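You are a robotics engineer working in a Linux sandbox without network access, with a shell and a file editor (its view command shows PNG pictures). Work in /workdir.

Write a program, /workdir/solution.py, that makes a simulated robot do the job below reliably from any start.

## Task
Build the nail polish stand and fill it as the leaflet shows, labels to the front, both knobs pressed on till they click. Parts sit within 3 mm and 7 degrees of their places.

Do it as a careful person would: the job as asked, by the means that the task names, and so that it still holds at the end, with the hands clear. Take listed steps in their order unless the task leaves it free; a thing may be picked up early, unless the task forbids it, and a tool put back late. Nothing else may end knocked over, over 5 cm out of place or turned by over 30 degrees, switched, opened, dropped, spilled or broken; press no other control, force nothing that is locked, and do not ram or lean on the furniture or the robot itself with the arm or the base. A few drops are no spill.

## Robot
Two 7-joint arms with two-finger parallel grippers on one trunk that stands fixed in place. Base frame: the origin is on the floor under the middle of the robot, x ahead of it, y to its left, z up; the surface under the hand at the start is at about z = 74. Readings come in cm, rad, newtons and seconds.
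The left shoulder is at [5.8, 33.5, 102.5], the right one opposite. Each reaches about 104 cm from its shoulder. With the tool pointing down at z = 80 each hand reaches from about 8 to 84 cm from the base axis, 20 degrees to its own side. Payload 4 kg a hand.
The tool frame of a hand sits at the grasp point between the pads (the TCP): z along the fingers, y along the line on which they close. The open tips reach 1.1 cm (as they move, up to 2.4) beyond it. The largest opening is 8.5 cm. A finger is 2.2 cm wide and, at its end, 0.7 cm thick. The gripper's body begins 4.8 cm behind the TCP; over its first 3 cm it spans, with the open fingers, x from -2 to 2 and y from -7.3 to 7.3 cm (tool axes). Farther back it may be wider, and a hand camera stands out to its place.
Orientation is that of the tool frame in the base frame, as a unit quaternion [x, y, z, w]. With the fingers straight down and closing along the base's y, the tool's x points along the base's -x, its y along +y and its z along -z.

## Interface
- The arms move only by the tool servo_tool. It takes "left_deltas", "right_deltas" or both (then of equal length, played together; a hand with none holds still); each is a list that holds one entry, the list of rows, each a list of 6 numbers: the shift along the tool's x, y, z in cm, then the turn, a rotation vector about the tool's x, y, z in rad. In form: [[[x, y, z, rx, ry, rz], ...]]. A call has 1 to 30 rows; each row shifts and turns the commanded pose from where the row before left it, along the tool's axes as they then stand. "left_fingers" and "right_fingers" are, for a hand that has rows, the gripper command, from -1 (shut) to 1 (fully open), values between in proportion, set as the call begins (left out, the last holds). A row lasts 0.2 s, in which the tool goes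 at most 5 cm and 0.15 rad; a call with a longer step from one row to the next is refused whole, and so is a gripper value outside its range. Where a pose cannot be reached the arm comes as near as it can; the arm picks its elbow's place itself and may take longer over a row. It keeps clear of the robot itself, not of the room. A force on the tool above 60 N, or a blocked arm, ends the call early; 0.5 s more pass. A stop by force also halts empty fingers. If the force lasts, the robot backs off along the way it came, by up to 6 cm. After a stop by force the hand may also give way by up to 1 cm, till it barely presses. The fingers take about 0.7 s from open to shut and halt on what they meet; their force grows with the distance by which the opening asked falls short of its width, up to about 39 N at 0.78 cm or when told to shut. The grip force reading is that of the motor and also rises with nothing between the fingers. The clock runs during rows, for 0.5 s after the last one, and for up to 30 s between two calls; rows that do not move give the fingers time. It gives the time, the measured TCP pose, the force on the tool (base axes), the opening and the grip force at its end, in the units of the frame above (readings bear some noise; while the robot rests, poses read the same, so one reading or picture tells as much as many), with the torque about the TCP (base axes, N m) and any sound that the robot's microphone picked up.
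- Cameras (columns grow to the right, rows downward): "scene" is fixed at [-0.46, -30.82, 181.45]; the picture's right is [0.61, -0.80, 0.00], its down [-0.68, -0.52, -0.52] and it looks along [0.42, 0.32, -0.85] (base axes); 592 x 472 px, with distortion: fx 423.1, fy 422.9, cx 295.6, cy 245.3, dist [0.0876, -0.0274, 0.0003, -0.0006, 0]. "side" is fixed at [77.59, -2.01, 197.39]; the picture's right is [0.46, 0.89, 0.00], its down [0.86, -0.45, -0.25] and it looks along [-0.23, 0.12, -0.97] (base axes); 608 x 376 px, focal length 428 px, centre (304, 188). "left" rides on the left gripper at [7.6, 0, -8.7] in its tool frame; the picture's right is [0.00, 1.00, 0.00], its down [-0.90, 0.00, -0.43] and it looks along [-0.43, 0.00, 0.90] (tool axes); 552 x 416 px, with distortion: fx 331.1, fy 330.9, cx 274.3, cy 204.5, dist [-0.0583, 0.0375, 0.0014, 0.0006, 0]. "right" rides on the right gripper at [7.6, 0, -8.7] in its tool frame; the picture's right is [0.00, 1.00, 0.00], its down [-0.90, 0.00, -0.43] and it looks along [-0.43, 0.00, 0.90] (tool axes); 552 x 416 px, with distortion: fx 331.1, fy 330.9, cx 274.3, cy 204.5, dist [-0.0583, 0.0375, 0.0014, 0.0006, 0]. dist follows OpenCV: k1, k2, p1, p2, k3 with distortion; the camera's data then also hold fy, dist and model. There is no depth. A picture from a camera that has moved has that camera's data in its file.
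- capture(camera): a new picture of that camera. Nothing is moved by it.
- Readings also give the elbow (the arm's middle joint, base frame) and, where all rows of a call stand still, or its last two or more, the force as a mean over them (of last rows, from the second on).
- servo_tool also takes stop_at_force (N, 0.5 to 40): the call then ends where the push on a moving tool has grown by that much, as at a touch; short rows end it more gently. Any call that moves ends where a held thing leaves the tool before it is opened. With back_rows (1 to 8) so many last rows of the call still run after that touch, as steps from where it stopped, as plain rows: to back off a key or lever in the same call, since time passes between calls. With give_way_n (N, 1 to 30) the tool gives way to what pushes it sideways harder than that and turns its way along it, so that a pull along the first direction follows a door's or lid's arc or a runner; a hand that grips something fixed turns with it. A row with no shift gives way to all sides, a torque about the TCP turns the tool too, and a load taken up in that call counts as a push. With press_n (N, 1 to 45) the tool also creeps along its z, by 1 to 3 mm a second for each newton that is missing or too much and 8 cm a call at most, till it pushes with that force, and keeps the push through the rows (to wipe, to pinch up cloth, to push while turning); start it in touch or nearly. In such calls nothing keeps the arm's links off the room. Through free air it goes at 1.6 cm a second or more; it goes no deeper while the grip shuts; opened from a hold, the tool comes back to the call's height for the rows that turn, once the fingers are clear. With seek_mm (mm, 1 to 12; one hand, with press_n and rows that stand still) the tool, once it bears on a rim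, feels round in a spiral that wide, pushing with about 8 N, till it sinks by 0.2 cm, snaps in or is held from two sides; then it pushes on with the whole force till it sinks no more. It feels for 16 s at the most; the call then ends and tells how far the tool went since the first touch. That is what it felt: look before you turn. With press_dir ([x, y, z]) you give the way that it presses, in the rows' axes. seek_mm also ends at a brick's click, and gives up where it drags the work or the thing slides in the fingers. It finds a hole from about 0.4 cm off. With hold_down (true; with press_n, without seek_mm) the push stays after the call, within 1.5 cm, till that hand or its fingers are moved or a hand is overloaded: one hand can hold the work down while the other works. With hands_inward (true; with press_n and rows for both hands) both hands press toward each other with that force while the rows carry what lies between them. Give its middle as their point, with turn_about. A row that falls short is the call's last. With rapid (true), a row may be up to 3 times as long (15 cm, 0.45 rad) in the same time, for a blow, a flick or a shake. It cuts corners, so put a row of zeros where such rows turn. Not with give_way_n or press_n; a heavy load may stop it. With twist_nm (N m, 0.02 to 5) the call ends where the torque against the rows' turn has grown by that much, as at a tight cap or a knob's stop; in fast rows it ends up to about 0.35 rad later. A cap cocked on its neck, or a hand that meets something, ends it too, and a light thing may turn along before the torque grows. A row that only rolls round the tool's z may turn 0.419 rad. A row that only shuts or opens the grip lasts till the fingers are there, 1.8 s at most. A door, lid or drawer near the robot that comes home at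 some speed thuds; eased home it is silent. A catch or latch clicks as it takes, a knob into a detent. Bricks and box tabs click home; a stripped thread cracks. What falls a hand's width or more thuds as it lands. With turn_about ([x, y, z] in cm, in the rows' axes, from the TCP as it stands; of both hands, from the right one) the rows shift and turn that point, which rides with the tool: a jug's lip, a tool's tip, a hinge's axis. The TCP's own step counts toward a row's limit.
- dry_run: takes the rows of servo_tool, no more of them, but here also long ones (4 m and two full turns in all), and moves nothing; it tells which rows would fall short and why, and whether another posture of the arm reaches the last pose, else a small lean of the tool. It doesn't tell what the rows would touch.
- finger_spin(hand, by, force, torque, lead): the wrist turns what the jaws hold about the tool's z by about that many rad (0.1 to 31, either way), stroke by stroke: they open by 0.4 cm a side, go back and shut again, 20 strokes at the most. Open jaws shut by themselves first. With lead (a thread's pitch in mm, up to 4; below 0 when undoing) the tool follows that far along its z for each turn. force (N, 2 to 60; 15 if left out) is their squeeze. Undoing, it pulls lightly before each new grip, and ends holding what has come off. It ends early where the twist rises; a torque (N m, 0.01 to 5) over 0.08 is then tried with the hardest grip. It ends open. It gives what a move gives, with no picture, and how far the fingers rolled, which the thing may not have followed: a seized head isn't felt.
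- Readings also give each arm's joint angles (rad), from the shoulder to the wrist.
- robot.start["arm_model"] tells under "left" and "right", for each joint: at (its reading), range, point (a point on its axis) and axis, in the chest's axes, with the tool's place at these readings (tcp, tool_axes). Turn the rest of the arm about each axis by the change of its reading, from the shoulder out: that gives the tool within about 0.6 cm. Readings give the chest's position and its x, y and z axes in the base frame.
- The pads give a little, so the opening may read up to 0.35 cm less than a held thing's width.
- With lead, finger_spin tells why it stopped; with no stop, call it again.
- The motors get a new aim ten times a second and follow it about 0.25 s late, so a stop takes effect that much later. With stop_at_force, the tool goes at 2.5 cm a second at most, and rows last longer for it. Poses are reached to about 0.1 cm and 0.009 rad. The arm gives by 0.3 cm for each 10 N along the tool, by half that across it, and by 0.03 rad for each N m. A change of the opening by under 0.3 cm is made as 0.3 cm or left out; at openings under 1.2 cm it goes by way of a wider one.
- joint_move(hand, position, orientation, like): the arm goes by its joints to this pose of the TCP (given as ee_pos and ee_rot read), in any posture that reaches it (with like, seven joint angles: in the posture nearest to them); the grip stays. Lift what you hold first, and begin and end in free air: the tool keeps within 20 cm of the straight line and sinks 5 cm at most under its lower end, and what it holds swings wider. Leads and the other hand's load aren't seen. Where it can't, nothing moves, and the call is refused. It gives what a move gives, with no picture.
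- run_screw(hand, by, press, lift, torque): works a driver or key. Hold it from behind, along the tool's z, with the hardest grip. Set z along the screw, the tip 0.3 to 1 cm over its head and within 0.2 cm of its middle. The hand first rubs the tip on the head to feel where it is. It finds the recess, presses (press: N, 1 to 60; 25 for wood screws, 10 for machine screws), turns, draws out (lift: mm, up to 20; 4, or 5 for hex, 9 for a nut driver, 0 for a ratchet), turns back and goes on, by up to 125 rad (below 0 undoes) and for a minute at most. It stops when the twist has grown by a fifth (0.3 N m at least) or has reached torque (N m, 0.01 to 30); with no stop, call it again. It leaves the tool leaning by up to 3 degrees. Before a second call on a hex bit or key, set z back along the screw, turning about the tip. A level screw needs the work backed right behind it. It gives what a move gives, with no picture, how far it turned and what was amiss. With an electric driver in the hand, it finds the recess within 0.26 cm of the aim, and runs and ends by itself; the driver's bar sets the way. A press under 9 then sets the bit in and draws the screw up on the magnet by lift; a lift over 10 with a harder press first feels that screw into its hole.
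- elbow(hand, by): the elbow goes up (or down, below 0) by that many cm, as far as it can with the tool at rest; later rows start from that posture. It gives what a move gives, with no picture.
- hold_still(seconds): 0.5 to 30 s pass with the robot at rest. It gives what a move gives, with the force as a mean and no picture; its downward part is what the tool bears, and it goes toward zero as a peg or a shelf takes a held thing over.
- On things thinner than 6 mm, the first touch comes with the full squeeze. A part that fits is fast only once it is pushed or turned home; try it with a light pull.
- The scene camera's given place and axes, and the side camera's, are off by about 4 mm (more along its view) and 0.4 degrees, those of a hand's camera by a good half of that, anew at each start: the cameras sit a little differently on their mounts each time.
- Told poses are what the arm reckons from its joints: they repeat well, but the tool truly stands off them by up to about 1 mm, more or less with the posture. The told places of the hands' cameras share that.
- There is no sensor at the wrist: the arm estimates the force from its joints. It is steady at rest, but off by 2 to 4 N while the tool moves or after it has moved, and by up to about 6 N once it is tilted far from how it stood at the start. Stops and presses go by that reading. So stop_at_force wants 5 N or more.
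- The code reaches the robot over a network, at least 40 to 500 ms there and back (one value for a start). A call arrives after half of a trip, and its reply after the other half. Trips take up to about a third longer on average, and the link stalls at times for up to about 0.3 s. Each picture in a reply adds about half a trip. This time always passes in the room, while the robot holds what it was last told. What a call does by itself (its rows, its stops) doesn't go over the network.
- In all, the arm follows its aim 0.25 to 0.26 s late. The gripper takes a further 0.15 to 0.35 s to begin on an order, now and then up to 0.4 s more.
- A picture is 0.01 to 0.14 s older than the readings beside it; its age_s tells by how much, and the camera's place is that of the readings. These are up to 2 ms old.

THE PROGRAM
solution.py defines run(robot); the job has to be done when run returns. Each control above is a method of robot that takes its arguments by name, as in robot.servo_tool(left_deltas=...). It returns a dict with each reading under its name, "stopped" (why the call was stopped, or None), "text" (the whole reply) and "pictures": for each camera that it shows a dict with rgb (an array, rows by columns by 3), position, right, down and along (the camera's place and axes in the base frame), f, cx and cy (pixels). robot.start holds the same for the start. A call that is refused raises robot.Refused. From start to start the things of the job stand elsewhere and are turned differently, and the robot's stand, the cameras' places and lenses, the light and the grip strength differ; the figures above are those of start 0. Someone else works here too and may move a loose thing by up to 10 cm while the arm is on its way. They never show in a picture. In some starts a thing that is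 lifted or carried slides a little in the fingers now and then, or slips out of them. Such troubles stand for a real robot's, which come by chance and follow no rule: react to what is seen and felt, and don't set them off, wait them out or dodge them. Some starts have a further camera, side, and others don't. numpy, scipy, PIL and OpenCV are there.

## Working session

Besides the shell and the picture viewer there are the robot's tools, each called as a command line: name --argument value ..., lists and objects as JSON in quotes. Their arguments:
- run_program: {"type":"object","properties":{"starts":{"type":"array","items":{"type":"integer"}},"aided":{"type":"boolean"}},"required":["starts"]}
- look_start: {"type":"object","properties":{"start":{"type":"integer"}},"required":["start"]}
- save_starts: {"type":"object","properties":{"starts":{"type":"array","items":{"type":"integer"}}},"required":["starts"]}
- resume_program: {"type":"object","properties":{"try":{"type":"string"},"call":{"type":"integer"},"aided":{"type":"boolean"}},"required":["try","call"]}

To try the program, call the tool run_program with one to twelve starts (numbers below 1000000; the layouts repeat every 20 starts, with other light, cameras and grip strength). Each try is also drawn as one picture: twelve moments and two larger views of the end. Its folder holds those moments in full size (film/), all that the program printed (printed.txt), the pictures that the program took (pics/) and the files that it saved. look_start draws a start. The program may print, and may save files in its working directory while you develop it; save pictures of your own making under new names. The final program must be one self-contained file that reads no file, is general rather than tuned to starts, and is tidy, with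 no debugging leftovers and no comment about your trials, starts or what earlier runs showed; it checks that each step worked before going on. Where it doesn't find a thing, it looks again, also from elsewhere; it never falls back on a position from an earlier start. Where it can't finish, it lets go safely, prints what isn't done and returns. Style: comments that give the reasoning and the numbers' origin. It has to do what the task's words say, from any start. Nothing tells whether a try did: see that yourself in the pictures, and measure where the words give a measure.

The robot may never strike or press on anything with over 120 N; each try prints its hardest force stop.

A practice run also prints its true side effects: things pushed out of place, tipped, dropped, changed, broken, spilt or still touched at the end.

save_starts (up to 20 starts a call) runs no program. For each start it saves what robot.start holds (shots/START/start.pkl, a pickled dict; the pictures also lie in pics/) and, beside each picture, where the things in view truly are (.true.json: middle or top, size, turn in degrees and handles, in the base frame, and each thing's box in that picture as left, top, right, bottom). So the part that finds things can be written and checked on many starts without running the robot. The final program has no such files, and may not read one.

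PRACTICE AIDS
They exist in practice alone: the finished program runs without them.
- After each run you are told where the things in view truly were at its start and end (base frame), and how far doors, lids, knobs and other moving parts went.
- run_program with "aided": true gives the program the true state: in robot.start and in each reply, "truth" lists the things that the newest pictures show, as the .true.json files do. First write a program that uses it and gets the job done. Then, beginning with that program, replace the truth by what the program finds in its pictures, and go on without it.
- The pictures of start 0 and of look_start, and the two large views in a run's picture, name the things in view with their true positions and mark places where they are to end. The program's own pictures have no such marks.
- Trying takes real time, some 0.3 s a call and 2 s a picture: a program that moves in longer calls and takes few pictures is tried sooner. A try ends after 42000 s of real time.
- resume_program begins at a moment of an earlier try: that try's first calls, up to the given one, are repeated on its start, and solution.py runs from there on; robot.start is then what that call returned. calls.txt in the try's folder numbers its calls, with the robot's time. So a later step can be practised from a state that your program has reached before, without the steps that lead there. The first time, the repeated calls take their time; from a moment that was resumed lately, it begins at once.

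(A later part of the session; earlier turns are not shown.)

```bash
cd /workdir && cat src/20_vision.py src/25_search.py
```

```text
# ---------------------------------------------------------------- pictures

# A hand camera's right, down and along as columns, in the tool's axes.
CAMERA_AXES = turn(-np.arcsin(0.4303) * Y) @ turn(90 * DEG * Z)


class Correction:
    """A small unknown pose: how a camera sits on its mount, or a tool off its told pose."""

    def __init__(self):
        self.pose = np.eye(4)


class Camera(Correction):
    """A hand camera: its seat on the mount, and the colour in which it shows the grey table."""

    grey = None

    def balance(self, colours):
        """Takes the grey from colours on the table. The cast stays, the exposure follows the scene."""
        hues = unit(colours)
        if self.grey is None:
            self.grey = colours[np.argmax((norm(hues[:, None] - hues[::8]) < 0.015).sum(1))]
        bare = colours[norm(hues - unit(self.grey)) < 0.03]
        if len(bare) > 150:
            self.grey = np.percentile(bare, 55, axis=0)
        return (100 / self.grey).astype(np.float32)


def sample(image, pixels):
    """The image's values at pixels of any shape, interpolated."""
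    flat = np.zeros((-(-pixels[..., 0].size // 512) * 512 + 512, 2), np.float32)
    flat[:pixels[..., 0].size] = pixels.reshape(-1, 2)
    values = cv2.remap(image, flat.reshape(-1, 512, 2), None, cv2.INTER_LINEAR,
                       borderMode=cv2.BORDER_REPLICATE)
    values = values.reshape(len(flat), -1)[:pixels[..., 0].size]
    return values.reshape(pixels.shape[:-1] + image.shape[2:])


def rays_hit(points, eye, boxes, grow):
    """Which of the lines from the points to the eye pass through a box."""
    slope = 1 / (eye - points + 1e-9)
    near, far = 0.0, 1.0
    for k in range(3):
        a = (boxes[:, 0, k, None] - grow - points[:, k]) * slope[:, k]
        b = (boxes[:, 1, k, None] + grow - points[:, k]) * slope[:, k]
        near, far = np.maximum(near, np.minimum(a, b)), np.minimum(far, np.maximum(a, b))
    return (near < far).any(0)


# Red, green and blue in percent of the table's grey: of the parts' tops and of the bottles' bodies.
COLOURS = {"white": (190, 185, 177), "rose": (184, 120, 138), "wood": (152, 119, 78), "gold": (135, 103, 35),
           "red": (110, 30, 32), "orange": (142, 71, 26), "yellow": (151, 126, 38), "green": (48, 95, 57),
           "blue": (45, 66, 111), "purple": (73, 48, 97), "pink": (148, 89, 111), "brown": (72, 47, 35),
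           "grey": (94, 94, 96), "black": (34, 34, 34)}


def colour_gap(rgb, colour):
    """How far colours lie from a named one in light or shade; bright cameras clip at 165."""
    lights = np.arange(0.5, 2.2, 0.15) if colour == "gold" else (0.76, 0.87, 0.98, 1.09, 1.2)
    shades = np.minimum(np.outer(lights, COLOURS[colour]), 165).astype(np.float32)
    rgb = np.minimum(rgb, 165)
    return np.sqrt(np.abs((rgb ** 2).sum(-1) + ((shades ** 2).sum(1) - 2 * rgb @ shades.T).min(-1)))


class View:
    """One picture, with its camera and the hands' poses at that moment."""

    def __init__(self, picture, name, mount, tools, openings):
        self.name, self.mount, self.sway = name, mount, Correction()
        self.tools, self.openings = dict(tools), openings
        self.rgb = cv2.GaussianBlur(np.asarray(picture["rgb"], np.float32), (0, 0), 0.6)
        self.size = np.array(self.rgb.shape[1::-1])
        self.focal = np.array([picture["f"], picture.get("fy", picture["f"])])
        # The told centre counts from the picture's corner, not from the first pixel's middle.
        self.centre = np.array([picture["cx"], picture["cy"]]) - 0.5
        self.dist = np.array(picture.get("dist", np.zeros(5)), float)
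        axes = np.array([picture[k] for k in ("right", "down", "along")], float).T
        self.told = shift(picture["position"]) @ turn(Rotation.from_matrix(axes).as_rotvec())
        # The camera's axes are told with one digit more than the tool's.
        self.tools[name] = self.told @ CAMERA_AXES.T
        self.tools[name][:3, 3] = tools[name][:3, 3]
        self.hand = np.concatenate([finger_boxes(openings[name]), [box(3.8, 3.8, (-8.5, -6.5))]])
        self.rgb *= mount.balance(self.colours(grid(np.arange(28, 68), np.arange(-55, 55), [TABLE])))
        self.masks = {}

    def camera(self):
        return self.told @ self.sway.pose @ self.mount.pose

    def project(self, points):
        q = apply(inv(self.camera()), points)
        depth = np.maximum(q[..., 2], 0.01)
        x, y = np.clip(q[..., 0] / depth, -1.6, 1.6), np.clip(q[..., 1] / depth, -1.6, 1.6)
        k1, k2, p1, p2, k3 = self.dist
        r = x * x + y * y
        radial = 1 + r * (k1 + r * (k2 + r * k3))
        return np.stack([x * radial + 2 * p1 * x * y + p2 * (r + 2 * x * x),
                         y * radial + 2 * p2 * x * y + p1 * (r + 2 * y * y)], -1) * self.focal + self.centre

    def on_level(self, pixels, z):
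        """Where the pixels' rays meet the level z."""
        plain = (np.reshape(pixels, (-1, 1, 2)) - self.centre) / self.focal
        plain = cv2.undistortPoints(plain, np.eye(3), self.dist)[:, 0]
        camera = self.camera()
        rays = np.c_[plain, np.ones(len(plain))] @ camera[:3, :3].T
        return camera[:3, 3] + rays * (z - camera[2, 3]) / np.minimum(rays[:, 2:], -1e-3)

    def inside(self, pixels, border=4):
        return ((pixels >= border) & (pixels < self.size - 1 - border)).all(-1)

    def hidden(self, points, things=()):
        """Which points lie behind the fingers or behind one of the things."""
        eye = self.camera()[:3, 3]
        screens = [(t.world(self), t.shape.boxes, 0.08) for t in things]
        screens.append((self.tools[self.name], self.hand, 0.2))
        out = np.zeros(len(points), bool)
        for pose, boxes, grow in screens:
            local, local_eye = apply(inv(pose), points), apply(inv(pose), eye)
            whole = np.array([[boxes[:, 0].min(0), boxes[:, 1].max(0)]])
            near = ~out & rays_hit(local, local_eye, whole, grow)
            if near.any():
                out[near] = rays_hit(local[near], local_eye, boxes, grow)
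        return out

    def colours(self, points, things=()):
        """The colours of those points that are in sight."""
        pixels = self.project(points)
        return sample(self.rgb, pixels[self.inside(pixels) & ~self.hidden(points, things)])

    def mask(self, colour, things):
        """Two layers: where the picture has the colour, and where neither hand nor things cover it."""
        if colour not in self.masks:
            self.masks[colour] = colour_gap(self.rgb, colour) < 18
        layers = np.dstack([self.masks[colour], np.ones(self.rgb.shape[:2])]).astype(np.float32)
        for pose, boxes in [(self.tools[self.name], self.hand)] + [(t.world(self), t.shape.boxes) for t in things]:
            for corners in boxes:
                pixels = self.project(apply(pose, grid(*corners.T + (-0.1, 0.1))))
                cv2.fillConvexPoly(layers, cv2.convexHull(pixels.round().astype(np.int32)), (0, 0))
        return layers

    def image(self, shape):
        """The picture in which the shape's edges show best."""
        if shape is not KNOB:
            return self.rgb
        # Glints on the gold are stronger than its outline, but all of it is yellower than grey.
        return np.clip(self.rgb[..., [1, 1, 1]] - self.rgb[..., 2:], 0, 45)

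    def outline(self, thing, scene=()):
        """The thing's visible edges as short pieces (middle, run) in its own frame."""
        shape, pose = thing.shape, thing.world(self)
        eye = apply(inv(pose), self.camera()[:3, 3])
        pieces = shape.edges
        # Round bodies go from far to near, each covering the outlines behind it.
        for body in sorted(shape.rounds, key=lambda b: -norm(b.mean(0) - eye)):
            pixels = self.project(apply(pose, body)).astype(np.float32)
            hull = cv2.convexHull(pixels, returnPoints=False)[:, 0]
            if len(hull) < 3:
                continue
            sides = unit(np.roll(pixels[hull], -1, 0) - pixels[hull])
            offset = self.project(apply(pose, pieces[:, :3]))[:, None] - pixels[hull]
            outside = (offset[..., 0] * sides[:, 1] - offset[..., 1] * sides[:, 0]).max(1) > 2
            loop = body[np.r_[hull, hull[0]]]
            along = np.r_[0, np.cumsum(norm(np.diff(loop, axis=0)))]
            marks = np.linspace(0, along[-1], int(along[-1] / 0.2) + 2)
            loop = np.stack([np.interp(marks, along, loop[:, k]) for k in range(3)], 1)
            pieces = np.vstack([pieces[outside], np.c_[(loop[1:] + loop[:-1]) / 2, np.diff(loop, axis=0)]])
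        pieces = pieces[self.inside(self.project(apply(pose, pieces[:, :3])))]
        if len(shape.flat_boxes):
            start = pieces[:, :3] + 0.03 * unit(eye - pieces[:, :3])
            pieces = pieces[~rays_hit(start, eye, shape.flat_boxes, 1e-5)]
        return pieces[~self.hidden(apply(pose, pieces[:, :3]), [t for t in scene if t is not thing])]


# ---------------------------------------------------------------- fitting shapes to edges

FAINTEST_EDGE = 2.3     # percent of the table's grey a pixel; the cameras' grain stays below this


class Match:
    """For each visible piece of a thing's outline, the picture's edges next to it."""

    def __init__(self, view, thing, scene, reach):
        self.view, self.thing = view, thing
        pieces = view.outline(thing, scene)
        pose = thing.world(view)
        self.points = pieces[:, :3]
        self.pixels = view.project(apply(pose, self.points))
        run = view.project(apply(pose, self.points + 0.1 * pieces[:, 3:])) - self.pixels
        along = unit(run)
        self.normal = along[:, ::-1] * (1, -1)
        # Pieces count by their length in the picture, up to the 5 px over which errors go together.
        self.weight = np.minimum(10 * norm(run) / 5, 1.0)
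        # An edge with a parallel one within the blur, or in the shade on the table, reads off.
        apart = self.pixels[None].astype(np.float32) - self.pixels[:, None].astype(np.float32)
        i, j = np.nonzero((np.abs(apart) < 5).all(-1))
        off_line = norm(np.cross(self.points[j] - self.points[i], unit(pieces[i, 3:]))) > 0.25
        twin = (off_line & (np.abs((apart[i, j] * self.normal[i]).sum(1)) < 3.0)
                & (np.abs((along[i] * along[j]).sum(1)) > 0.9))
        self.weight[np.unique(i[twin])] *= 0.3
        depth = norm(apply(pose, self.points) - view.camera()[:3, 3])
        self.weight[np.unique(i[twin & (depth[i] > depth[j] + 0.2)])] = 0
        self.weight[apply(pose, self.points)[:, 2] < TABLE + 0.3] *= 0.1

        offsets = span(reach + 1.5, 0.5)
        line = self.pixels[:, None] + offsets[:, None] * self.normal[:, None]
        colours = sample(view.image(thing.shape), np.array([line + k * along[:, None] for k in (-1.2, 0, 1.2)]))
        colours = colours.mean(0)
        slope = norm(colours[:, 2:] - colours[:, :-2]) / np.sqrt(3)
        before, here, after = slope[:, :-2], slope[:, 1:-1], slope[:, 2:]
        peak = (here >= before) & (here > after) & (here > FAINTEST_EDGE)
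        bend = np.minimum(before - 2 * here + after, -1e-6)
        self.edges = offsets[2:-2] + 0.25 * (before - after) / bend * peak
        self.strength = here * peak

    def misses(self, tolerance):
        """Each piece's distance from its likeliest edge (px), and the trust in that edge."""
        pixels = self.view.project(apply(self.thing.world(self.view), self.points))
        miss = self.edges - ((pixels - self.pixels) * self.normal).sum(1)[:, None]
        near = 1 / (1 + (miss / tolerance) ** 2)
        best = np.arange(len(miss)), np.argmax(np.sqrt(self.strength) * near, axis=1)
        strength = self.strength[best]
        return miss[best], near[best] ** 2 * strength / (strength + 6)

    def found(self):
        """How much of the outline lies on edges."""
        miss, trust = self.misses(1.0)
        return self.weight[(np.abs(miss) < 1.0) & (trust > 0)].sum()


def spread_about(frame, spread):
    """A spread of shifts and turns along a frame's axes, for the thing in which that frame lies."""
    return lever(-frame[:3, 3]) @ np.kron(np.eye(2), frame[:3, :3]) * spread


def fit(views, things, freedom, scene=(), reaches=(6, 3, 2)):
    """Moves the poses named in freedom till the things' outlines lie on the pictures' edges.

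    freedom gives, for things and Corrections, the spread of their present pose as three
    shifts and three turns. Returns, for each thing, the share of its outline that was found.
    """
    column = {node: 6 * i for i, node in enumerate(freedom)}
    first = [node.pose for node in freedom]
    spreads = [np.diag(s) if np.ndim(s) == 1 else s for s in freedom.values()]
    prior = linalg.block_diag(*[np.linalg.inv(s @ s.T + 1e-10 * np.eye(6)) for s in spreads])
    for reach in reaches:
        matches = [Match(v, t, scene, reach) for v in views for t in things]
        matches = [m for m in matches if len(m.points)]
        for tolerance in np.array([0.7, 0.5, 0.35, 0.3]) * reach if freedom else ():
            system = prior.copy()
            pull = -prior @ np.concatenate([step_between(a, n.pose) for a, n in zip(first, freedom)])
            for m in matches:
                view, thing = m.view, m.thing
                miss, trust = m.misses(tolerance)
                points = apply(thing.world(view), m.points)
                moved = view.project(points + 0.01 * np.r_[np.zeros((1, 3)), np.eye(3)][:, None])
                gain = ((moved[1:] - moved[0]) * m.normal).sum(-1).T / 0.01
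                chain = [(thing, thing.world(view), 1), (view.mount, view.camera(), -1),
                         (view.sway, view.camera(), -1)]
                if thing.parent in column:
                    chain.append((thing.parent, thing.parent.world(view), 1))
                slopes = np.zeros((len(points), len(prior)))
                for node, pose, sign in chain:
                    if node in column:
                        swing = np.cross(points - pose[:3, 3], gain)
                        slopes[:, column[node]:column[node] + 6] = sign * np.c_[gain @ pose[:3, :3],
                                                                                swing @ pose[:3, :3]]
                weight = m.weight * trust / max(0.3, tolerance / 2) ** 2
                system += slopes.T @ (slopes * weight[:, None])
                pull += slopes.T @ (miss * weight)
            step = np.linalg.solve(system, pull)
            for node, at in column.items():
                node.pose = node.pose @ step_pose(step[at:at + 6])
    return [sum(m.found() for m in matches if m.thing is t)
            / (sum(m.weight.sum() for m in matches if m.thing is t) + 1) for t in things]


# ---------------------------------------------------------------- searching the table

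MAP_CORNER, MAP_CELL, MAP_CELLS = np.array([14.0, -76.8]), 0.3, (256, 512)

# The colour by which a shape is sought; a bottle is sought by its cap.
PAINT = {BASE: "rose", HEADER: "rose", SIDE: "white", RAIL: "white", BOTTLE: "white",
         TIER3: "wood", TIER4: "wood", PLANK: "wood", KNOB: "gold", RACK: None}


def level_maps(views, colour, levels, known):
    """For each cell of each level, the share of the pictures that show the colour there."""
    cells = grid(*[c + MAP_CELL * np.arange(n) for c, n in zip(MAP_CORNER, MAP_CELLS)], [0])
    votes = np.zeros((len(levels), len(cells), 2), np.float32)
    for view in views:
        mask = view.mask(colour, [t for t in known if PAINT[t.shape] == colour])
        for i, z in enumerate(levels):
            pixels = view.project(cells + z * Z)
            votes[i] += sample(mask, pixels) * view.inside(pixels)[:, None]
    return (votes[..., 0] / (votes[..., 1] + 0.3)).reshape(-1, *MAP_CELLS)


def resting(shape, level=TABLE, tipped=(0, 0, 0)):
    """The shape's pose with its middle over the origin, turned by tipped and lying on the level."""
    pose = turn(tipped) @ shift(-shape.middle)
    return shift(0, 0, level - apply(pose, shape.skin)[:, 2].min()) @ pose


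def stencil(shape, pose):
    """Points on the shape's top near its rim, with weights above 0, and round it, below 0."""
    axis = span(15, MAP_CELL)
    cells = grid(axis, axis)
    tops = np.zeros(len(cells))
    for corners in shape.boxes[1:] if shape is BOTTLE else shape.boxes:
        low, high = np.sort(apply(pose, corners), axis=0)
        inside = ((cells >= low[:2]) & (cells <= high[:2])).all(1)
        # A round body is widest below its top.
        tops[inside] = np.maximum(tops[inside], high[2] - (0.8 if shape in (BOTTLE, KNOB) else 0))
    tops = tops.reshape(len(axis), -1).round(1)
    away, nearest = ndimage.distance_transform_edt(tops == 0, MAP_CELL, return_indices=True)
    on = (tops > 0) & (ndimage.distance_transform_edt(tops > 0, MAP_CELL) < 1.0)
    off = (away > 0.35) & (away < 1.0)
    weights = (on / on.sum() - off / off.sum()).ravel()
    return np.c_[cells, tops[tuple(nearest)].ravel()][weights != 0], weights[weights != 0]


def candidates(views, shape, pose, known, area):
    """The likeliest places and headings of a shape that rests as in pose, each with its score."""
    points, weights = stencil(shape, pose)
    levels = np.unique(points[:, 2])
    spectra = fft.rfft2(level_maps(views, PAINT[shape], levels, known))
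    best, best_yaw = np.zeros(MAP_CELLS), np.zeros(MAP_CELLS)
    for yaw in np.arange(0, 360, 3 if shape.radius > 5 else 10) * DEG:
        cells = np.round(apply(turn(yaw * Z), points)[:, :2] / MAP_CELL).astype(int)
        spectrum = 0
        for z, level in zip(levels, spectra):
            kernel, here = np.zeros(MAP_CELLS, np.float32), points[:, 2] == z
            np.add.at(kernel, tuple(-cells[here].T), weights[here])
            spectrum = spectrum + level * fft.rfft2(kernel)
        score = fft.irfft2(spectrum)
        best_yaw[score > best] = yaw
        best = np.maximum(best, score)
    peaks = np.argwhere((best == ndimage.maximum_filter(best, 11)) & (best > 0.25) & area)
    return [(best[i, j], shift(*MAP_CORNER + MAP_CELL * np.array([i, j]), 0) @ turn(best_yaw[i, j] * Z) @ pose)
            for i, j in sorted(peaks, key=lambda p: -best[tuple(p)])]


def on_a_level(thing, along=0.5, about=0.1):
    """The spread of the pose of a thing that can only slide and turn on what it lies on."""
    up = np.abs(thing.world()[2, :3])
    return np.r_[along * (1 - up) + 0.03, about * up + 0.003]


def settle(views, thing, known):
    """Fits a thing that lies loose; returns the share of its outline that was found."""
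    def trial(pose):
        thing.pose = pose
        return fit(views, [thing], {thing: on_a_level(thing, about=0.3)}, known, (8, 4, 2))[0], thing.pose

    # A standing bottle's round cap says nothing about how its body is turned.
    spins = (0, 30, -30) if thing.shape is BOTTLE and thing.pose[2, 2] > 0.9 else (0,)
    share, thing.pose = max([trial(p) for p in [thing.pose @ turn(a * DEG * Z) for a in spins]], key=lambda t: t[0])
    return share


def overlap(a, b):
    """Whether two things would take up the same room."""
    for one, other in (a, b), (b, a):
        points = apply(inv(other.world()) @ one.world(), np.vstack([one.shape.skin, one.shape.boxes.mean(1)]))
        low, high = other.shape.boxes[:, 0, None] + 0.3, other.shape.boxes[:, 1, None] - 0.3
        if ((points > low) & (points < high)).all(-1).any():
            return True
    return False


def sightings(views, ways, known, area, count):
    """The best finds, count at the most, among ways to rest, each given as (shape, pose)."""
    rated = []
    for shape, pose in ways:
        for score, guess in candidates(views, shape, pose, known, area)[:2 * count + 6]:
            thing = Thing(shape, guess)
            near = sorted((v for v in views if v.inside(v.project(thing.middle()))),
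                          key=lambda v: norm(v.told[:3, 3] - thing.middle()))
            share = settle(near[:5], thing, known)
            if share > 0.6:
                rated.append((share + score / 2, thing))
    found = []
    for _, thing in sorted(rated, key=lambda r: -r[0]):
        if len(found) < count and not any(overlap(thing, t) for t in [*known, *found]):
            found.append(thing)
    return found


def polish_colour(views, bottle, known):
    """The colour of a bottle's body, from points inside it that its cap doesn't cover."""
    points, colours = grid(span(0.7, 0.35), span(0.7, 0.35), (1.0, 2.0, 2.6, 3.2)), []
    for view in views:
        eye = apply(inv(bottle.world(view)), view.camera()[:3, 3])
        free = points[~rays_hit(points, eye, BOTTLE.boxes[1:], 0.1)]
        colours.append(view.colours(apply(bottle.world(view), free), [t for t in known if t is not bottle]))
    return np.median(np.vstack(colours), axis=0)


def cards_relief(views, known):
    """The heights of the leaflet and the colour card: white tents that lean back by 30 degrees."""
    white = level_maps(views, "white", [TABLE + 0.5], known)[0] > 0.5
    white[:int((50 - MAP_CORNER[0]) / MAP_CELL)] = False    # they stand on the table's far half
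    white = ndimage.binary_closing(ndimage.binary_opening(white, np.ones((3, 4))), np.ones((3, 41)))
    behind = np.maximum.accumulate(ndimage.binary_opening(white, np.ones((3, 10))), axis=0)
    return TABLE + np.minimum(np.cumsum(behind, axis=0) * MAP_CELL * np.tan(60 * DEG), 27)
```

```bash
cd /workdir && cat src/30_arm.py
```

```text
# ---------------------------------------------------------------- arms

STILL = [0.0] * 6
WIDE = 8.5
SCATTER = np.diag([0.04] * 3 + [0.003] * 3) ** 2    # of where a tool comes to rest about its aim


class Trouble(Exception):
    """A step did not work out; it may be tried again."""


def tool_pose(point, heading, lean=0.0):
    """Fingers down, the camera looking toward heading; with lean, the tips point that way too."""
    return shift(point) @ turn(heading * Z) @ turn((np.pi - lean) * Y)


@functools.cache
def hand_points(opening):
    return np.vstack([PALM, skin(finger_boxes(opening))])


class Relief:
    """The height of whatever stands on the table, widened by a margin, in cells of 1 mm."""

    def __init__(self, cards, things, margin):
        cards = ndimage.maximum_filter(cards.astype(np.float32), 2 * int(margin / MAP_CELL) + 3)
        self.heights = cv2.resize(cards, None, fx=3, fy=3, interpolation=cv2.INTER_NEAREST)
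        solids = []
        for thing in things:
            pose = thing.world()
            wider = np.outer((-margin, margin), 1 - pose[2, :3] ** 2)
            solids += [apply(pose, grid(*(b + wider).T)) for b in thing.shape.boxes]
        for corners in sorted(solids, key=lambda c: c[:, 2].max()):
            cv2.fillConvexPoly(self.heights, cv2.convexHull(self._cells(corners)[:, ::-1]), corners[:, 2].max())

    def _cells(self, points):
        cells = (points[:, :2] - MAP_CORNER) * 3 / MAP_CELL + 1.5
        return np.clip(cells, 0, np.array(self.heights.shape) - 1).astype(np.int32)

    def lack(self, points):
        """By how much the points would have to rise to clear everything."""
        return (self.heights[tuple(self._cells(points).T)] - points[:, 2]).max()


def arch_over(heights):
    """The lowest curve without dips that stays above the heights."""
    n, out = len(heights), np.array(heights, float)
    for i in range(n - 1):
        out[i + 1] = out[i] + max((out[i + 1:] - out[i]) / np.arange(1, n - i))
    return out


class Arm:
    """One arm: the pose that it was last told, how far its wrist is wound, and its load."""

    def __init__(self, cell, name):
        self.cell, self.name = cell, name
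        self.sign = 1 if name == "left" else -1
        self.shoulder = np.array([5.8, 33.5 * self.sign, 102.5])
        self.rest = tool_pose((32, 54 * self.sign, 108), 40 * DEG * self.sign, -15 * DEG)
        self.aim, self.heading, self.doubt = self.world(), 0.0, SCATTER
        self.load = None

    def read(self, what):
        return self.cell.readings[f"{self.name}_{what}"]

    def world(self, view=None):
        if view is not None:
            return view.tools[self.name]
        return shift(self.read("ee_pos")) @ turn(Rotation.from_quat(self.read("ee_rot")).as_rotvec())

    # A course is (x, y, z, heading, two tilts). Its heading counts whole turns, because the
    # last joint stops just short of a full one: at the heading that points from the shoulder.

    def course(self, pose, near):
        axis = np.cross(-Z, pose[:3, 2])
        tilt = unit(axis) * np.arctan2(norm(axis), -pose[2, 2])
        heading = near + wrap(yaw_of(turn(-tilt) @ pose) + np.pi - near)
        return np.r_[pose[:3, 3], heading, apply(turn(-heading * Z), tilt)[:2]]

    @staticmethod
    def pose(course):
        return shift(course[:3]) @ turn(course[3] * Z) @ turn(np.r_[course[4:], 0]) @ turn(np.pi * Y)

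    def winding(self, course):
        x, y, _ = course[:3] - self.shoulder
        return self.sign * (course[3] - np.arctan2(y, x))

    def unwound(self, pose):
        """The pose's course within the wrist's range; the elbow can make up 25 degrees."""
        course = self.course(pose, self.heading)
        while self.winding(course) < -25 * DEG:
            course[3] += 2 * np.pi * self.sign
        while self.winding(course) > 345 * DEG:
            course[3] -= 2 * np.pi * self.sign
        return course

    def strain(self, pose):
        """Below 1 where the arm reaches the pose; the lengths are those of the arm's model."""
        wrist = apply(pose, -30.95 * Z) - self.shoulder
        upper, lower, far = 42.08, 31.45, norm(wrist)
        if not 26 < far < 72.5 or pose[1, 3] * self.sign < -32:     # the other hand rests beyond that
            return 2.0
        along = (upper ** 2 - lower ** 2 + far ** 2) / (2 * far)
        elbow = wrist * along / far + unit(Z - wrist * wrist[2] / far ** 2) * np.sqrt(upper ** 2 - along ** 2)
        bend = np.arccos(np.clip(unit(wrist - elbow) @ pose[:3, 2], -1, 1))
        return max(far / 72.0, bend / 1.97)

    def rows(self, courses, stride):
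        """Servo rows through the courses, at most stride cm and 0.14 rad each."""
        marks = [self.course(self.aim, self.heading)]
        for course in courses:
            way = course - marks[-1]
            count = int(max(norm(way[:3]) / stride, (abs(way[3]) + norm(way[4:])) / 0.14) - 1e-6) + 1
            marks += list(np.linspace(marks[-1], course, count + 1)[1:])
        poses = [self.pose(m) for m in marks]
        return [step_between(a, b).tolist() for a, b in zip(poses, poses[1:])], np.array(marks)

    def follow(self, courses, stride=4.5, **options):
        """Goes through the courses. Returns why it stopped early, or None."""
        rows, marks = self.rows(courses, stride)
        for first in range(0, len(rows), 30):
            stopped = self.cell.call("servo_tool", **{f"{self.name}_deltas": [rows[first:first + 30]]}, **options)
            passed = marks[first:first + 31]
            now = passed[-1]
            if stopped:
                # The commanded pose stays on the rows' line, as far along as the tool got.
                line = np.linspace(passed[:-1], passed[1:], 100).reshape(-1, 6)
                off = line - self.course(self.world(), self.heading)
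                off[:, 3:] = 10 * wrap(off[:, 3:])
                now = line[np.argmin(norm(off))]
            off = step_between(self.pose(now), self.world())
            if norm(off[:3]) > 0.5 or norm(off[3:]) > 0.03:
                # An arm that fell short or backed off goes on from where it stands.
                now, stopped = self.course(self.world(), now[3]), stopped or "the arm fell short"
            way = now[:3] - passed[0, :3]
            self.doubt = lever(way) @ self.doubt @ lever(way).T + SCATTER * (norm(way) / 50 + bool(stopped))
            self.aim, self.heading = self.pose(now), now[3]
            if stopped:
                return stopped
        return None

    def reckon(self):
        """Corrects the aim by the reading in free air. Rows are relative, so their errors add up."""
        here = self.world()
        off = np.r_[(here - self.aim)[:3, 3], Rotation.from_matrix(here[:3, :3] @ self.aim[:3, :3].T).as_rotvec()]
        gain = self.doubt @ np.linalg.inv(self.doubt + SCATTER)
        off, at = gain @ off, self.aim[:3, 3]
        self.aim = shift(at + off[:3]) @ turn(off[3:]) @ shift(-at) @ self.aim
        self.doubt = self.doubt - gain @ self.doubt

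    def move(self, *poses, **options):
        return self.follow([self.course(p, self.heading) for p in poses], **options)

    def grip(self, opening):
        command = float(np.clip(opening / 4.25 - 1, -1, 1))
        self.cell.call("servo_tool", **{f"{self.name}_deltas": [[STILL]], f"{self.name}_fingers": command})

    def points(self):
        """The hand and its load as points in the tool frame."""
        points = hand_points(self.read("grip_width"))
        return points if self.load is None else np.vstack([points, apply(self.load.pose, self.load.shape.skin)])

    def route(self, pose, clearance=1.2):
        """Courses that lead straight up, over everything on the way and straight down to the pose."""
        start, end = self.course(self.aim, self.heading), self.unwound(pose)
        count = int(max(norm((end - start)[:2]) / 1.0, norm((end - start)[3:]) / 0.04) / 3) + 1
        line = np.linspace(start, end, 3 * count + 1)
        relief, points = self.cell.relief(clearance), self.points()
        line[:, 2] = arch_over([c[2] + max(0, relief.lack(apply(self.pose(c), points)) + clearance) for c in line])
        # The arm cuts corners by its delay, so it waits at both.
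        return [line[0], line[0], *line[::3], line[-1], line[-1], end]

    def rise(self, by, **options):
        return self.move(shift(by * Z) @ self.aim, **options)

    def travel(self, pose):
        stopped = self.follow(self.route(pose))
        if stopped:
            raise Trouble(stopped)
        self.reckon()


class Cell:
    """The robot with its cameras, and all that is known to stand on the table."""

    def __init__(self, robot):
        self.robot, self.readings = robot, robot.start
        self.left, self.right = self.arms = Arm(self, "left"), Arm(self, "right")
        self.mounts = {arm.name: Camera() for arm in self.arms}
        self.things = []
        self.cards = np.full(MAP_CELLS, TABLE)

    def call(self, control, **arguments):
        self.readings = getattr(self.robot, control)(**arguments)
        return self.readings["stopped"]

    def relief(self, margin, without=None):
        return Relief(self.cards, [t for t in self.things if t.parent not in self.arms and t is not without], margin)

    def look(self, arm):
        picture = self.robot.capture(camera=arm.name)["pictures"][arm.name]
        return View(picture, arm.name, self.mounts[arm.name], {a.name: a.world() for a in self.arms},
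                    {a.name: a.read("grip_width") for a in self.arms})
```

```bash
cd /workdir && cat src/40_task.py
```

```text
# ---------------------------------------------------------------- the leaflet

# Seen from the front, from left to right; the bottom row first.
ROWS = (("red", "orange", "yellow"), ("green", "blue", "purple", "pink"), ("brown", "grey", "black"))


class Seat:
    """A part's place in the stand; depth is how far above it the part first meets its bearers."""

    def __init__(self, shape, place, depth, bearers=(), colour=None):
        self.shape, self.depth, self.bearers, self.colour = shape, depth, bearers, colour
        self.pose = shift(place) @ shift(0, 0, BASE.high[2] - TONGUE)
        self.thing = None
        # Two points of the part that have to meet their counterparts.
        half = {SIDE: (0, 5.0), BOTTLE: (1.0, 1.0), KNOB: (0, 0)}.get(shape, (SIDE_X, 0))
        self.joints = np.outer((1, -1), (*half, 0))

    def __str__(self):
        return str(Thing(self.shape, self.pose, self.colour))

    def actual(self):
        """The place as the bearers really stand, which have some play in their own joints."""
        if not self.bearers:
            return self.pose
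        a, b = [apply(s.thing.pose @ inv(s.pose), point) - point for s, point in
                zip((self.bearers[0], self.bearers[-1]), apply(self.pose, self.joints + self.depth * Z))]
        twist = np.cross(self.joints[0], a - b)[2] / (2 * norm(self.joints[0]) ** 2 + 1e-9)
        return shift((a + b) / 2 * (1, 1, 0)) @ self.pose @ turn(twist * Z)


def leaflet():
    """The seats in the leaflet's order."""
    sides = [Seat(SIDE, (x, 0, 0), TONGUE) for x in (SIDE_X, -SIDE_X)]
    tiers = [Seat(shape, (0, y, z), PEG_HEIGHT, sides) for shape, y, z in zip((TIER3, TIER4, TIER3), STEP_Y, STEP_Z)]
    rail = Seat(RAIL, (0, RAIL_Y, NOTCH_FLOOR - 2.5), NOTCH_LIP - NOTCH_FLOOR + 2.5, sides)
    bottles = [Seat(BOTTLE, (x, STEP_Y[i], STEP_Z[i] + WELL_FLOOR), TIER3.high[2] - WELL_FLOOR, [tiers[i]], colour)
               for i in (2, 1, 0) for x, colour in zip(well_places(len(ROWS[i])), ROWS[i])]
    header = Seat(HEADER, (0, DOWEL_Y, POST_TOP), DOWEL_TOP - POST_TOP, sides)
    top = POST_TOP + HEADER.high[2]
    knobs = [Seat(KNOB, (side.pose[0, 3], DOWEL_Y, top), DOWEL_TOP - top, [side]) for side in sides]
    return [*sides, *tiers, rail, *bottles, header, *knobs]


# ---------------------------------------------------------------- grasps

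class Grasp:
    """The tool's pose in a part's frame; the fingers' lowest corner is level with the point."""

    def __init__(self, width, point, heading, lean, cost=0.0):
        self.width, self.cost = width, cost + abs(lean) / 30
        lean *= DEG
        self.pads = tool_pose(np.add(point, Z * (1.1 * abs(np.sin(lean)) + 0.6 * np.cos(lean))), heading * DEG, lean)
        self.pose = self.pads @ shift(0, 0, 0.6 - tip_reach(width))


def grasps(shape):
    """The ways to hold a part that is the right way up; leaning the hand adds to the reach."""
    product = itertools.product
    if shape is SIDE:       # by the top step, over its centre of mass, the camera over the steps
        return [Grasp(BOARD, (0, 2.6, 7.3), 90, lean) for lean in (10, 20, 30)] + [Grasp(BOARD, (0, 1.4, 7.3), 90, 0, 1)]
    if shape is BOTTLE:     # by the cap, the camera facing the label
        return [Grasp(1.5, (0, 0, 4.4), 90 + a, lean, abs(a) / 30)
                for a, lean in product((7.5, -7.5, 22.5, -22.5), (0, 10, 20, 30, -10, -20))]
    if shape is KNOB:
        return [Grasp(2.2, (0, 0, 0.25), a, lean) for a, lean in product(range(0, 360, 30), (0, 15))]
    # Long parts are held a little off their middle, so that the camera sees one of their joints.
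    width, z = 2 * shape.high[1], max(0.2, shape.high[2] - 2.2)
    return [Grasp(width, (-way * x, 0, z), 90 - 90 * way, lean, abs(x - 1.5) / 5)
            for way, x, lean in product((1, -1), (1.5, 0, 3, -1.5, -3), (0, 15, -15, 25, -25))]


def same_looks(shape):
    """The turns about the upright that leave a part looking the same."""
    return [turn(a * DEG * Z) for a in range(0, 360, {SIDE: 360, BOTTLE: 360, KNOB: 90}.get(shape, 180))]


def label_evidence(views, bottle, known):
    """Above 0 where the pictures show a label on the bottle's front, below 0 where they show none.

    The label, 1.15 to 2.9 cm up, is compared with the polish over and under it, which has the
    same light, in the channel where the polish is darkest. Print and blur leave at least three
    tenths of the contrast between white and polish; gloss on a bare face gives two at the most.
    """
    channel = np.argmin(COLOURS[bottle.colour])
    full = np.log(COLOURS["white"][channel] / COLOURS[bottle.colour][channel])
    points, evidence = grid(span(0.6, 0.15), [-1.3], (0.65, 3.22, 1.5, 1.75, 2.0, 2.25, 2.5)), 0.0
    for view in views:
        eye = apply(inv(bottle.world(view)), view.camera()[:3, 3]) - (0, -1.3, 2.0)
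        pixels_per_cm = view.focal[0] * -eye[1] / norm(eye) ** 2
        colours = view.colours(apply(bottle.world(view), points), known)
        if pixels_per_cm > 2 and len(colours) == len(points):
            rows = colours[:, channel].reshape(-1, 7).mean(0) + 1
            contrast = np.log(rows[2:].mean() / rows[:2].mean()) / full
            evidence += (pixels_per_cm - 1.5) * np.clip(contrast / 0.22 - 1, -1, 1)
    return evidence


# ---------------------------------------------------------------- the job

HOVER = 7.0         # above a grasp, the camera sees the whole part between the open fingers
TOUCH = 8.0         # N; the force reading wanders by up to 4 N in free air
FOUND = 0.6         # share of a thing's outline that has to lie on edges
POSTURE = [-1.05, 0.4, -0.6, 1.37, 0.18, 1.7, 2.9]      # at rest: elbow up and a little out


def lookout(thing, grasp):
    """Where the hand looks at a thing before it takes it; a label shows better from farther back."""
    return shift(HOVER * Z) @ thing.world() @ shift(0, -3.0 * (thing.shape is BOTTLE), 0) @ grasp.pose


class Job(Cell):
    def __init__(self, robot):
        super().__init__(robot)
        self.seats = leaflet()
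        self.base = None
        self.overview = []

    def frame(self):
        """The boards that are already in the stand."""
        return [s.thing for s in self.seats if s.thing and s.shape not in (BOTTLE, KNOB)]

    # ------------------------------------------------------------ finding things

    def unfold(self):
        """Brings both arms from wherever they start into a known posture, clear of the table."""
        for arm in self.arms:
            arm.rise(max(0.0, arm.rest[2, 3] - arm.aim[2, 3]))
            self.call("joint_move", hand=arm.name, position=arm.rest[:3, 3].tolist(), like=POSTURE,
                      orientation=Rotation.from_matrix(arm.rest[:3, :3]).as_quat().tolist())
            arm.aim, arm.heading, arm.doubt = arm.world(), arm.course(arm.rest, 0.0)[3], SCATTER

    def make_way(self, arm):
        for other in self.arms:
            if other is not arm and norm(other.aim[:3, 3] - other.rest[:3, 3]) > 1:
                other.travel(other.rest)

    def survey(self):
        """Pictures of the whole table. Opposite headings also show how the cameras sit."""
        views = []
        stations = [(48, 46, 20, -8), (48, 27, 0, -8), (48, 8, 0, -8), (46, 14, 90, -10),
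                    (38, 8, 180, -10), (38, 27, 180, -10), (38, 46, 180, -10)]
        for arm in self.arms:
            self.make_way(arm)
            for x, y, heading, lean in stations:
                arm.travel(tool_pose((x, y * arm.sign, 107), heading * DEG * arm.sign, lean * DEG))
                views.append(self.look(arm))
        return views

    def take_stock(self):
        """Finds the base and all parts that are not yet in it."""
        views = self.overview = self.survey()
        self.things = []

        def find(shapes, count, level=TABLE):
            found = sightings(views, [(s, resting(s, level)) for s in shapes], self.things, self.cards <= TABLE, count)
            self.things += found
            return found

        # Broad parts can be found with the cameras as told, and then show how these really sit.
        broad = [Thing(s, pose) for s, n in ((BASE, 1), (PLANK, 3))
                 for _, pose in candidates(views, s, resting(s), [], True)[:n]]
        self.calibrate(views, broad, (10, 6, 3))
        self.base, = find([BASE], 1)
        find([HEADER], 1)
        find([TIER3, TIER4], 3)
        racked = find([SIDE], 2, TABLE + 0.7) + find([RAIL], 1, TABLE + 0.5)
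        middle = np.mean([t.pose[:3, 3] for t in racked], axis=0)
        self.calibrate(views, self.things, (4, 2, 2))
        self.things.append(Thing(RACK, shift(*middle[:2], TABLE) @ turn(yaw_of(racked[0].pose) * Z)))
        self.cards = cards_relief(views, self.things)
        bottles = find([BOTTLE], 10)
        find([KNOB], 2)
        names = [c for row in ROWS for c in row]
        colours = np.array([polish_colour(views, b, self.things) for b in bottles])
        for name, i in zip(*linear_sum_assignment([colour_gap(colours, n) for n in names])):
            bottles[i].colour = names[name]
        # The base fits either way round: its front is taken to face the robot, or else the left.
        if self.base.pose[:3, 1] @ (X - 0.6 * Y) < 0:
            self.base.pose = self.base.pose @ turn(np.pi * Z)

    def calibrate(self, views, things, reaches):
        freedom = {t: on_a_level(t) for t in things}
        freedom.update({v.mount: [0.3] * 3 + [0.006] * 3 for v in views})
        freedom.update({v.sway: [0.03] * 3 + [0.0005] * 3 for v in views})
        shares = fit(views, things, freedom, things, reaches)
        note('calibrate', np.array(shares), *[sv(m.pose) for m in self.mounts.values()])

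    # ------------------------------------------------------------ picking up

    def hover_over(self, seat):
        """Where a part waits for a look: above its seat, and clear in front of steps and posts."""
        return self.base.world() @ shift(0, -1.6, seat.depth + 2.0) @ seat.pose

    def plan(self, things, seat):
        """The best arm, thing, grasp, opening and turn that suit both ends of the way."""
        here, options = self.relief(0.2), []
        for arm, thing, grasp, spin in itertools.product(self.arms, things, grasps(seat.shape), same_looks(seat.shape)):
            start, end = thing.world() @ grasp.pose, self.base.world() @ seat.pose @ spin @ grasp.pose
            strain = max(map(arm.strain, (start, lookout(thing, grasp), end, shift((seat.depth + 4) * Z) @ end)))
            if strain < 1:
                turning = abs(arm.unwound(start)[3] - arm.unwound(end)[3])
                cost = grasp.cost + 10 * max(0, strain - 0.92) + turning / 10 + norm((start - end)[:3, 3]) / 100
                options.append((cost + norm((start - arm.aim)[:3, 3]) / 200, arm, thing, grasp, spin))
        for _, arm, thing, grasp, spin in sorted(options, key=lambda o: o[0]):
            end = self.base.world() @ seat.pose @ spin @ grasp.pose
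            if here.lack(apply(end, hand_points(grasp.width + 1.0))) < 0:
                for opening in grasp.width + np.array([1.8, 1.2, 0.7]):
                    if here.lack(apply(thing.world() @ grasp.pose, hand_points(opening))) < 0:
                        return arm, thing, grasp, opening, spin
        raise Trouble(f"no grasp of the {seat} is free and in reach")

    def face_label(self, views, bottle):
        """Turns the bottle's frame so that its front is the face most likely to bear the label."""
        others = [t for t in self.things if t is not bottle]
        faces = [Thing(BOTTLE, bottle.pose @ turn(a * DEG * Z), bottle.colour) for a in (0, 90, 180, 270)]
        note('faces', np.array([label_evidence(views, f, others) for f in faces]))
        # Among faces not yet seen, the one toward the robot is the easiest to look at.
        best = max(faces, key=lambda f: label_evidence(views, f, others) + 0.1 * f.pose[0, 1])
        bottle.pose = best.pose
        return best is faces[0] and label_evidence(views, best, others) > 0.7

    def fetch(self, seat):
        """Picks up a part for the seat. Returns the arm that holds it."""
        things = [t for t in self.things if t.parent is None and (t.shape, t.colour) == (seat.shape, seat.colour)]
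        if not things:
            raise Trouble(f"the {seat} is not to be seen")
        views = list(self.overview)
        if seat.shape is BOTTLE:
            self.face_label(views, things[0])
        for _ in range(6):
            arm, thing, grasp, opening, spin = self.plan(things, seat)
            self.make_way(arm)
            arm.travel(lookout(thing, grasp))
            views.append(self.look(arm))
            before = thing.pose
            share = settle(views[-1:], thing, self.things)
            note('pre', arm.name, round(share, 2), sv(before, thing.pose), 'grasp', grasp.pose[:3, 3], grasp.pose[:3, 2], opening)
            if share < FOUND:
                raise Trouble(f"the {seat} is not where it was")
            if seat.shape is not BOTTLE or self.face_label(views, thing):
                break
        else:
            raise Trouble(f"the {seat} shows no label")
        self.pick(arm, thing, grasp, opening)
        thing.pose = arm.hold = thing.pose @ inv(spin)
        return arm

    def pick(self, arm, thing, grasp, opening):
        pose = thing.world() @ grasp.pose
        arm.grip(opening)
        arm.move(shift(HOVER * Z) @ pose)
        arm.reckon()
        if arm.move(pose, stride=0.5, stop_at_force=TOUCH):
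            arm.rise(HOVER)
            raise Trouble(f"the fingers met something beside the {thing}")
        w = arm.world()
        arm.grip(0)
        note('grip', arm.read('grip_width'), arm.read('grasp_force'), sv(pose, w), sv(w, arm.world())[:3], arm.read('force'))
        if abs(arm.read("grip_width") - grasp.width) > 0.4:
            arm.grip(opening)
            arm.rise(HOVER)
            raise Trouble(f"the fingers missed the {thing}")
        thing.pose, thing.parent, arm.load = inv(arm.world()) @ thing.world(), arm, thing
        if arm.rise(2.0, stride=0.5):
            raise Trouble(f"the {thing} did not come up")

    # ------------------------------------------------------------ putting in

    def fit_stand(self, view):
        """Follows the stand, which slides easily, and the play of its boards."""
        b = self.base.pose
        freedom = {t: [0.02] * 3 + [0.002, 0.008 if t.shape is SIDE else 0.002, 0.002] for t in self.frame()}
        freedom[self.base] = [0.3, 0.3, 0.04, 0.001, 0.001, 0.03]
        shares = fit([view], list(freedom), freedom, self.things, (6, 3, 2))
        note('  stand', np.round(shares, 2), sv(b, self.base.pose)[[0, 1, 2, 5]], 'lean', np.array([sv(s.pose, s.thing.pose)[4] for s in self.seats[:2] if s.thing]))

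    def fit_load(self, view, arm):
        """Finds how the load lies in the fingers; it swings most easily about the line between the pads."""
        load = arm.load
        pads = shift(0, 0, tip_reach(arm.read("grip_width")) - 0.6)
        spread = {BOTTLE: [0.1, 0.1, 0.05, 0.01, 0.05, 0.15], KNOB: [0.2, 0.1, 0.03, 0.003, 0.003, 0.003]}
        spread = spread_about(inv(arm.hold) @ pads, spread.get(load.shape, [0.1, 0.1, 0.05, 0.01, 0.02, 0.02]))
        load.pose = arm.hold
        share, = fit([view], [load], {load: spread}, self.things, (10, 5, 3, 2))
        note('  load', round(share, 2), sv(inv(pads) @ load.pose @ inv(arm.hold) @ pads), round(label_evidence([view], load, []), 1) if load.shape is BOTTLE else '')

    def measure(self, arm):
        """Finds the stand and the hand's load anew, both in the same picture."""
        view = self.look(arm)
        self.fit_stand(view)
        self.fit_load(view, arm)

    def miss(self, thing, seat):
        """How far each joint of the thing is from its place, in the stand's axes."""
        return apply(inv(self.base.world() @ seat.actual()) @ thing.world(), seat.joints) - seat.joints

    def align(self, arm, seat):
        """Brings the load over its joint. The arm stops anywhere within a millimetre, so it
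        steps aside and comes back until the readings say that it has stopped well."""
        goal = self.base.world() @ shift((seat.depth + 0.35) * Z) @ seat.actual() @ inv(arm.load.pose)
        front = -self.base.world()[:3, 1]
        for attempt in range(16):
            aside = shift(0.5 * front + 0.4 * Z) @ goal @ turn(np.sin(attempt * np.arange(2, 5)) * DEG)
            above = shift(0.4 * Z) @ goal
            stopped = arm.move(aside, above, above, goal, stride=1.0)
            if stopped:
                raise Trouble(stopped)
            arm.reckon()
            miss = np.abs(self.miss(arm.load, seat)[:, :2]).max()
            note('    align', round(miss, 3), sv(goal, arm.world()))
            if miss < 0.03 + 0.002 * attempt:
                return

    def insert(self, arm, seat):
        thing = arm.load
        arm.travel(self.hover_over(seat) @ inv(thing.pose))
        for attempt in range(6):
            self.measure(arm)
            self.align(arm, seat)
            high = self.miss(thing, seat)[:, 2].mean()
            f = arm.read('force')
            stopped = arm.rise(-high, stride=0.2, stop_at_force=TOUCH)
            note('lowered', (stopped or '')[:25], self.miss(thing, seat).ravel(), np.subtract(arm.read('force'), f), arm.read('moment'))
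            self.measure(arm)
            note('SEEN', self.miss(thing, seat).ravel())
            if seat.shape is KNOB:
                self.call("servo_tool", **{f"{arm.name}_deltas": [[STILL] * 12]}, press_n=45)
                note([l for l in self.readings['text'].split('\n') if not l.startswith(('chest', 'right_' if arm is self.left else 'left_'))])
                arm.aim = arm.world()
                self.measure(arm)
                note('PRESSED', self.miss(thing, seat).ravel())
            if self.miss(thing, seat)[:, 2].max() < 0.3:
                break
            arm.rise(high - self.miss(thing, seat)[:, 2].min() + 0.5, stride=0.5)
        else:
            raise Trouble(f"the {seat} does not go in")
        thing.pose, thing.parent, arm.load, seat.thing = seat.actual(), self.base, None, thing
        arm.grip(arm.read("grip_width") + 1.0)
        arm.rise(HOVER, stride=1.5)
        arm.grip(WIDE)
        view = self.look(arm)
        self.fit_stand(view)
        share, = fit([view], [thing], {thing: [0.05] * 3 + [0.01] * 3}, self.things)
        note('PLACED', seat, attempt, round(share, 2), sv(seat.pose, thing.pose), self.readings['clock'])

    def work(self):
        self.unfold()
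        self.take_stock()
        for seat in self.seats:
            note('==', seat)
            self.insert(self.fetch(seat), seat)
        self.make_way(None)


def run(robot):
    Job(robot).work()
```

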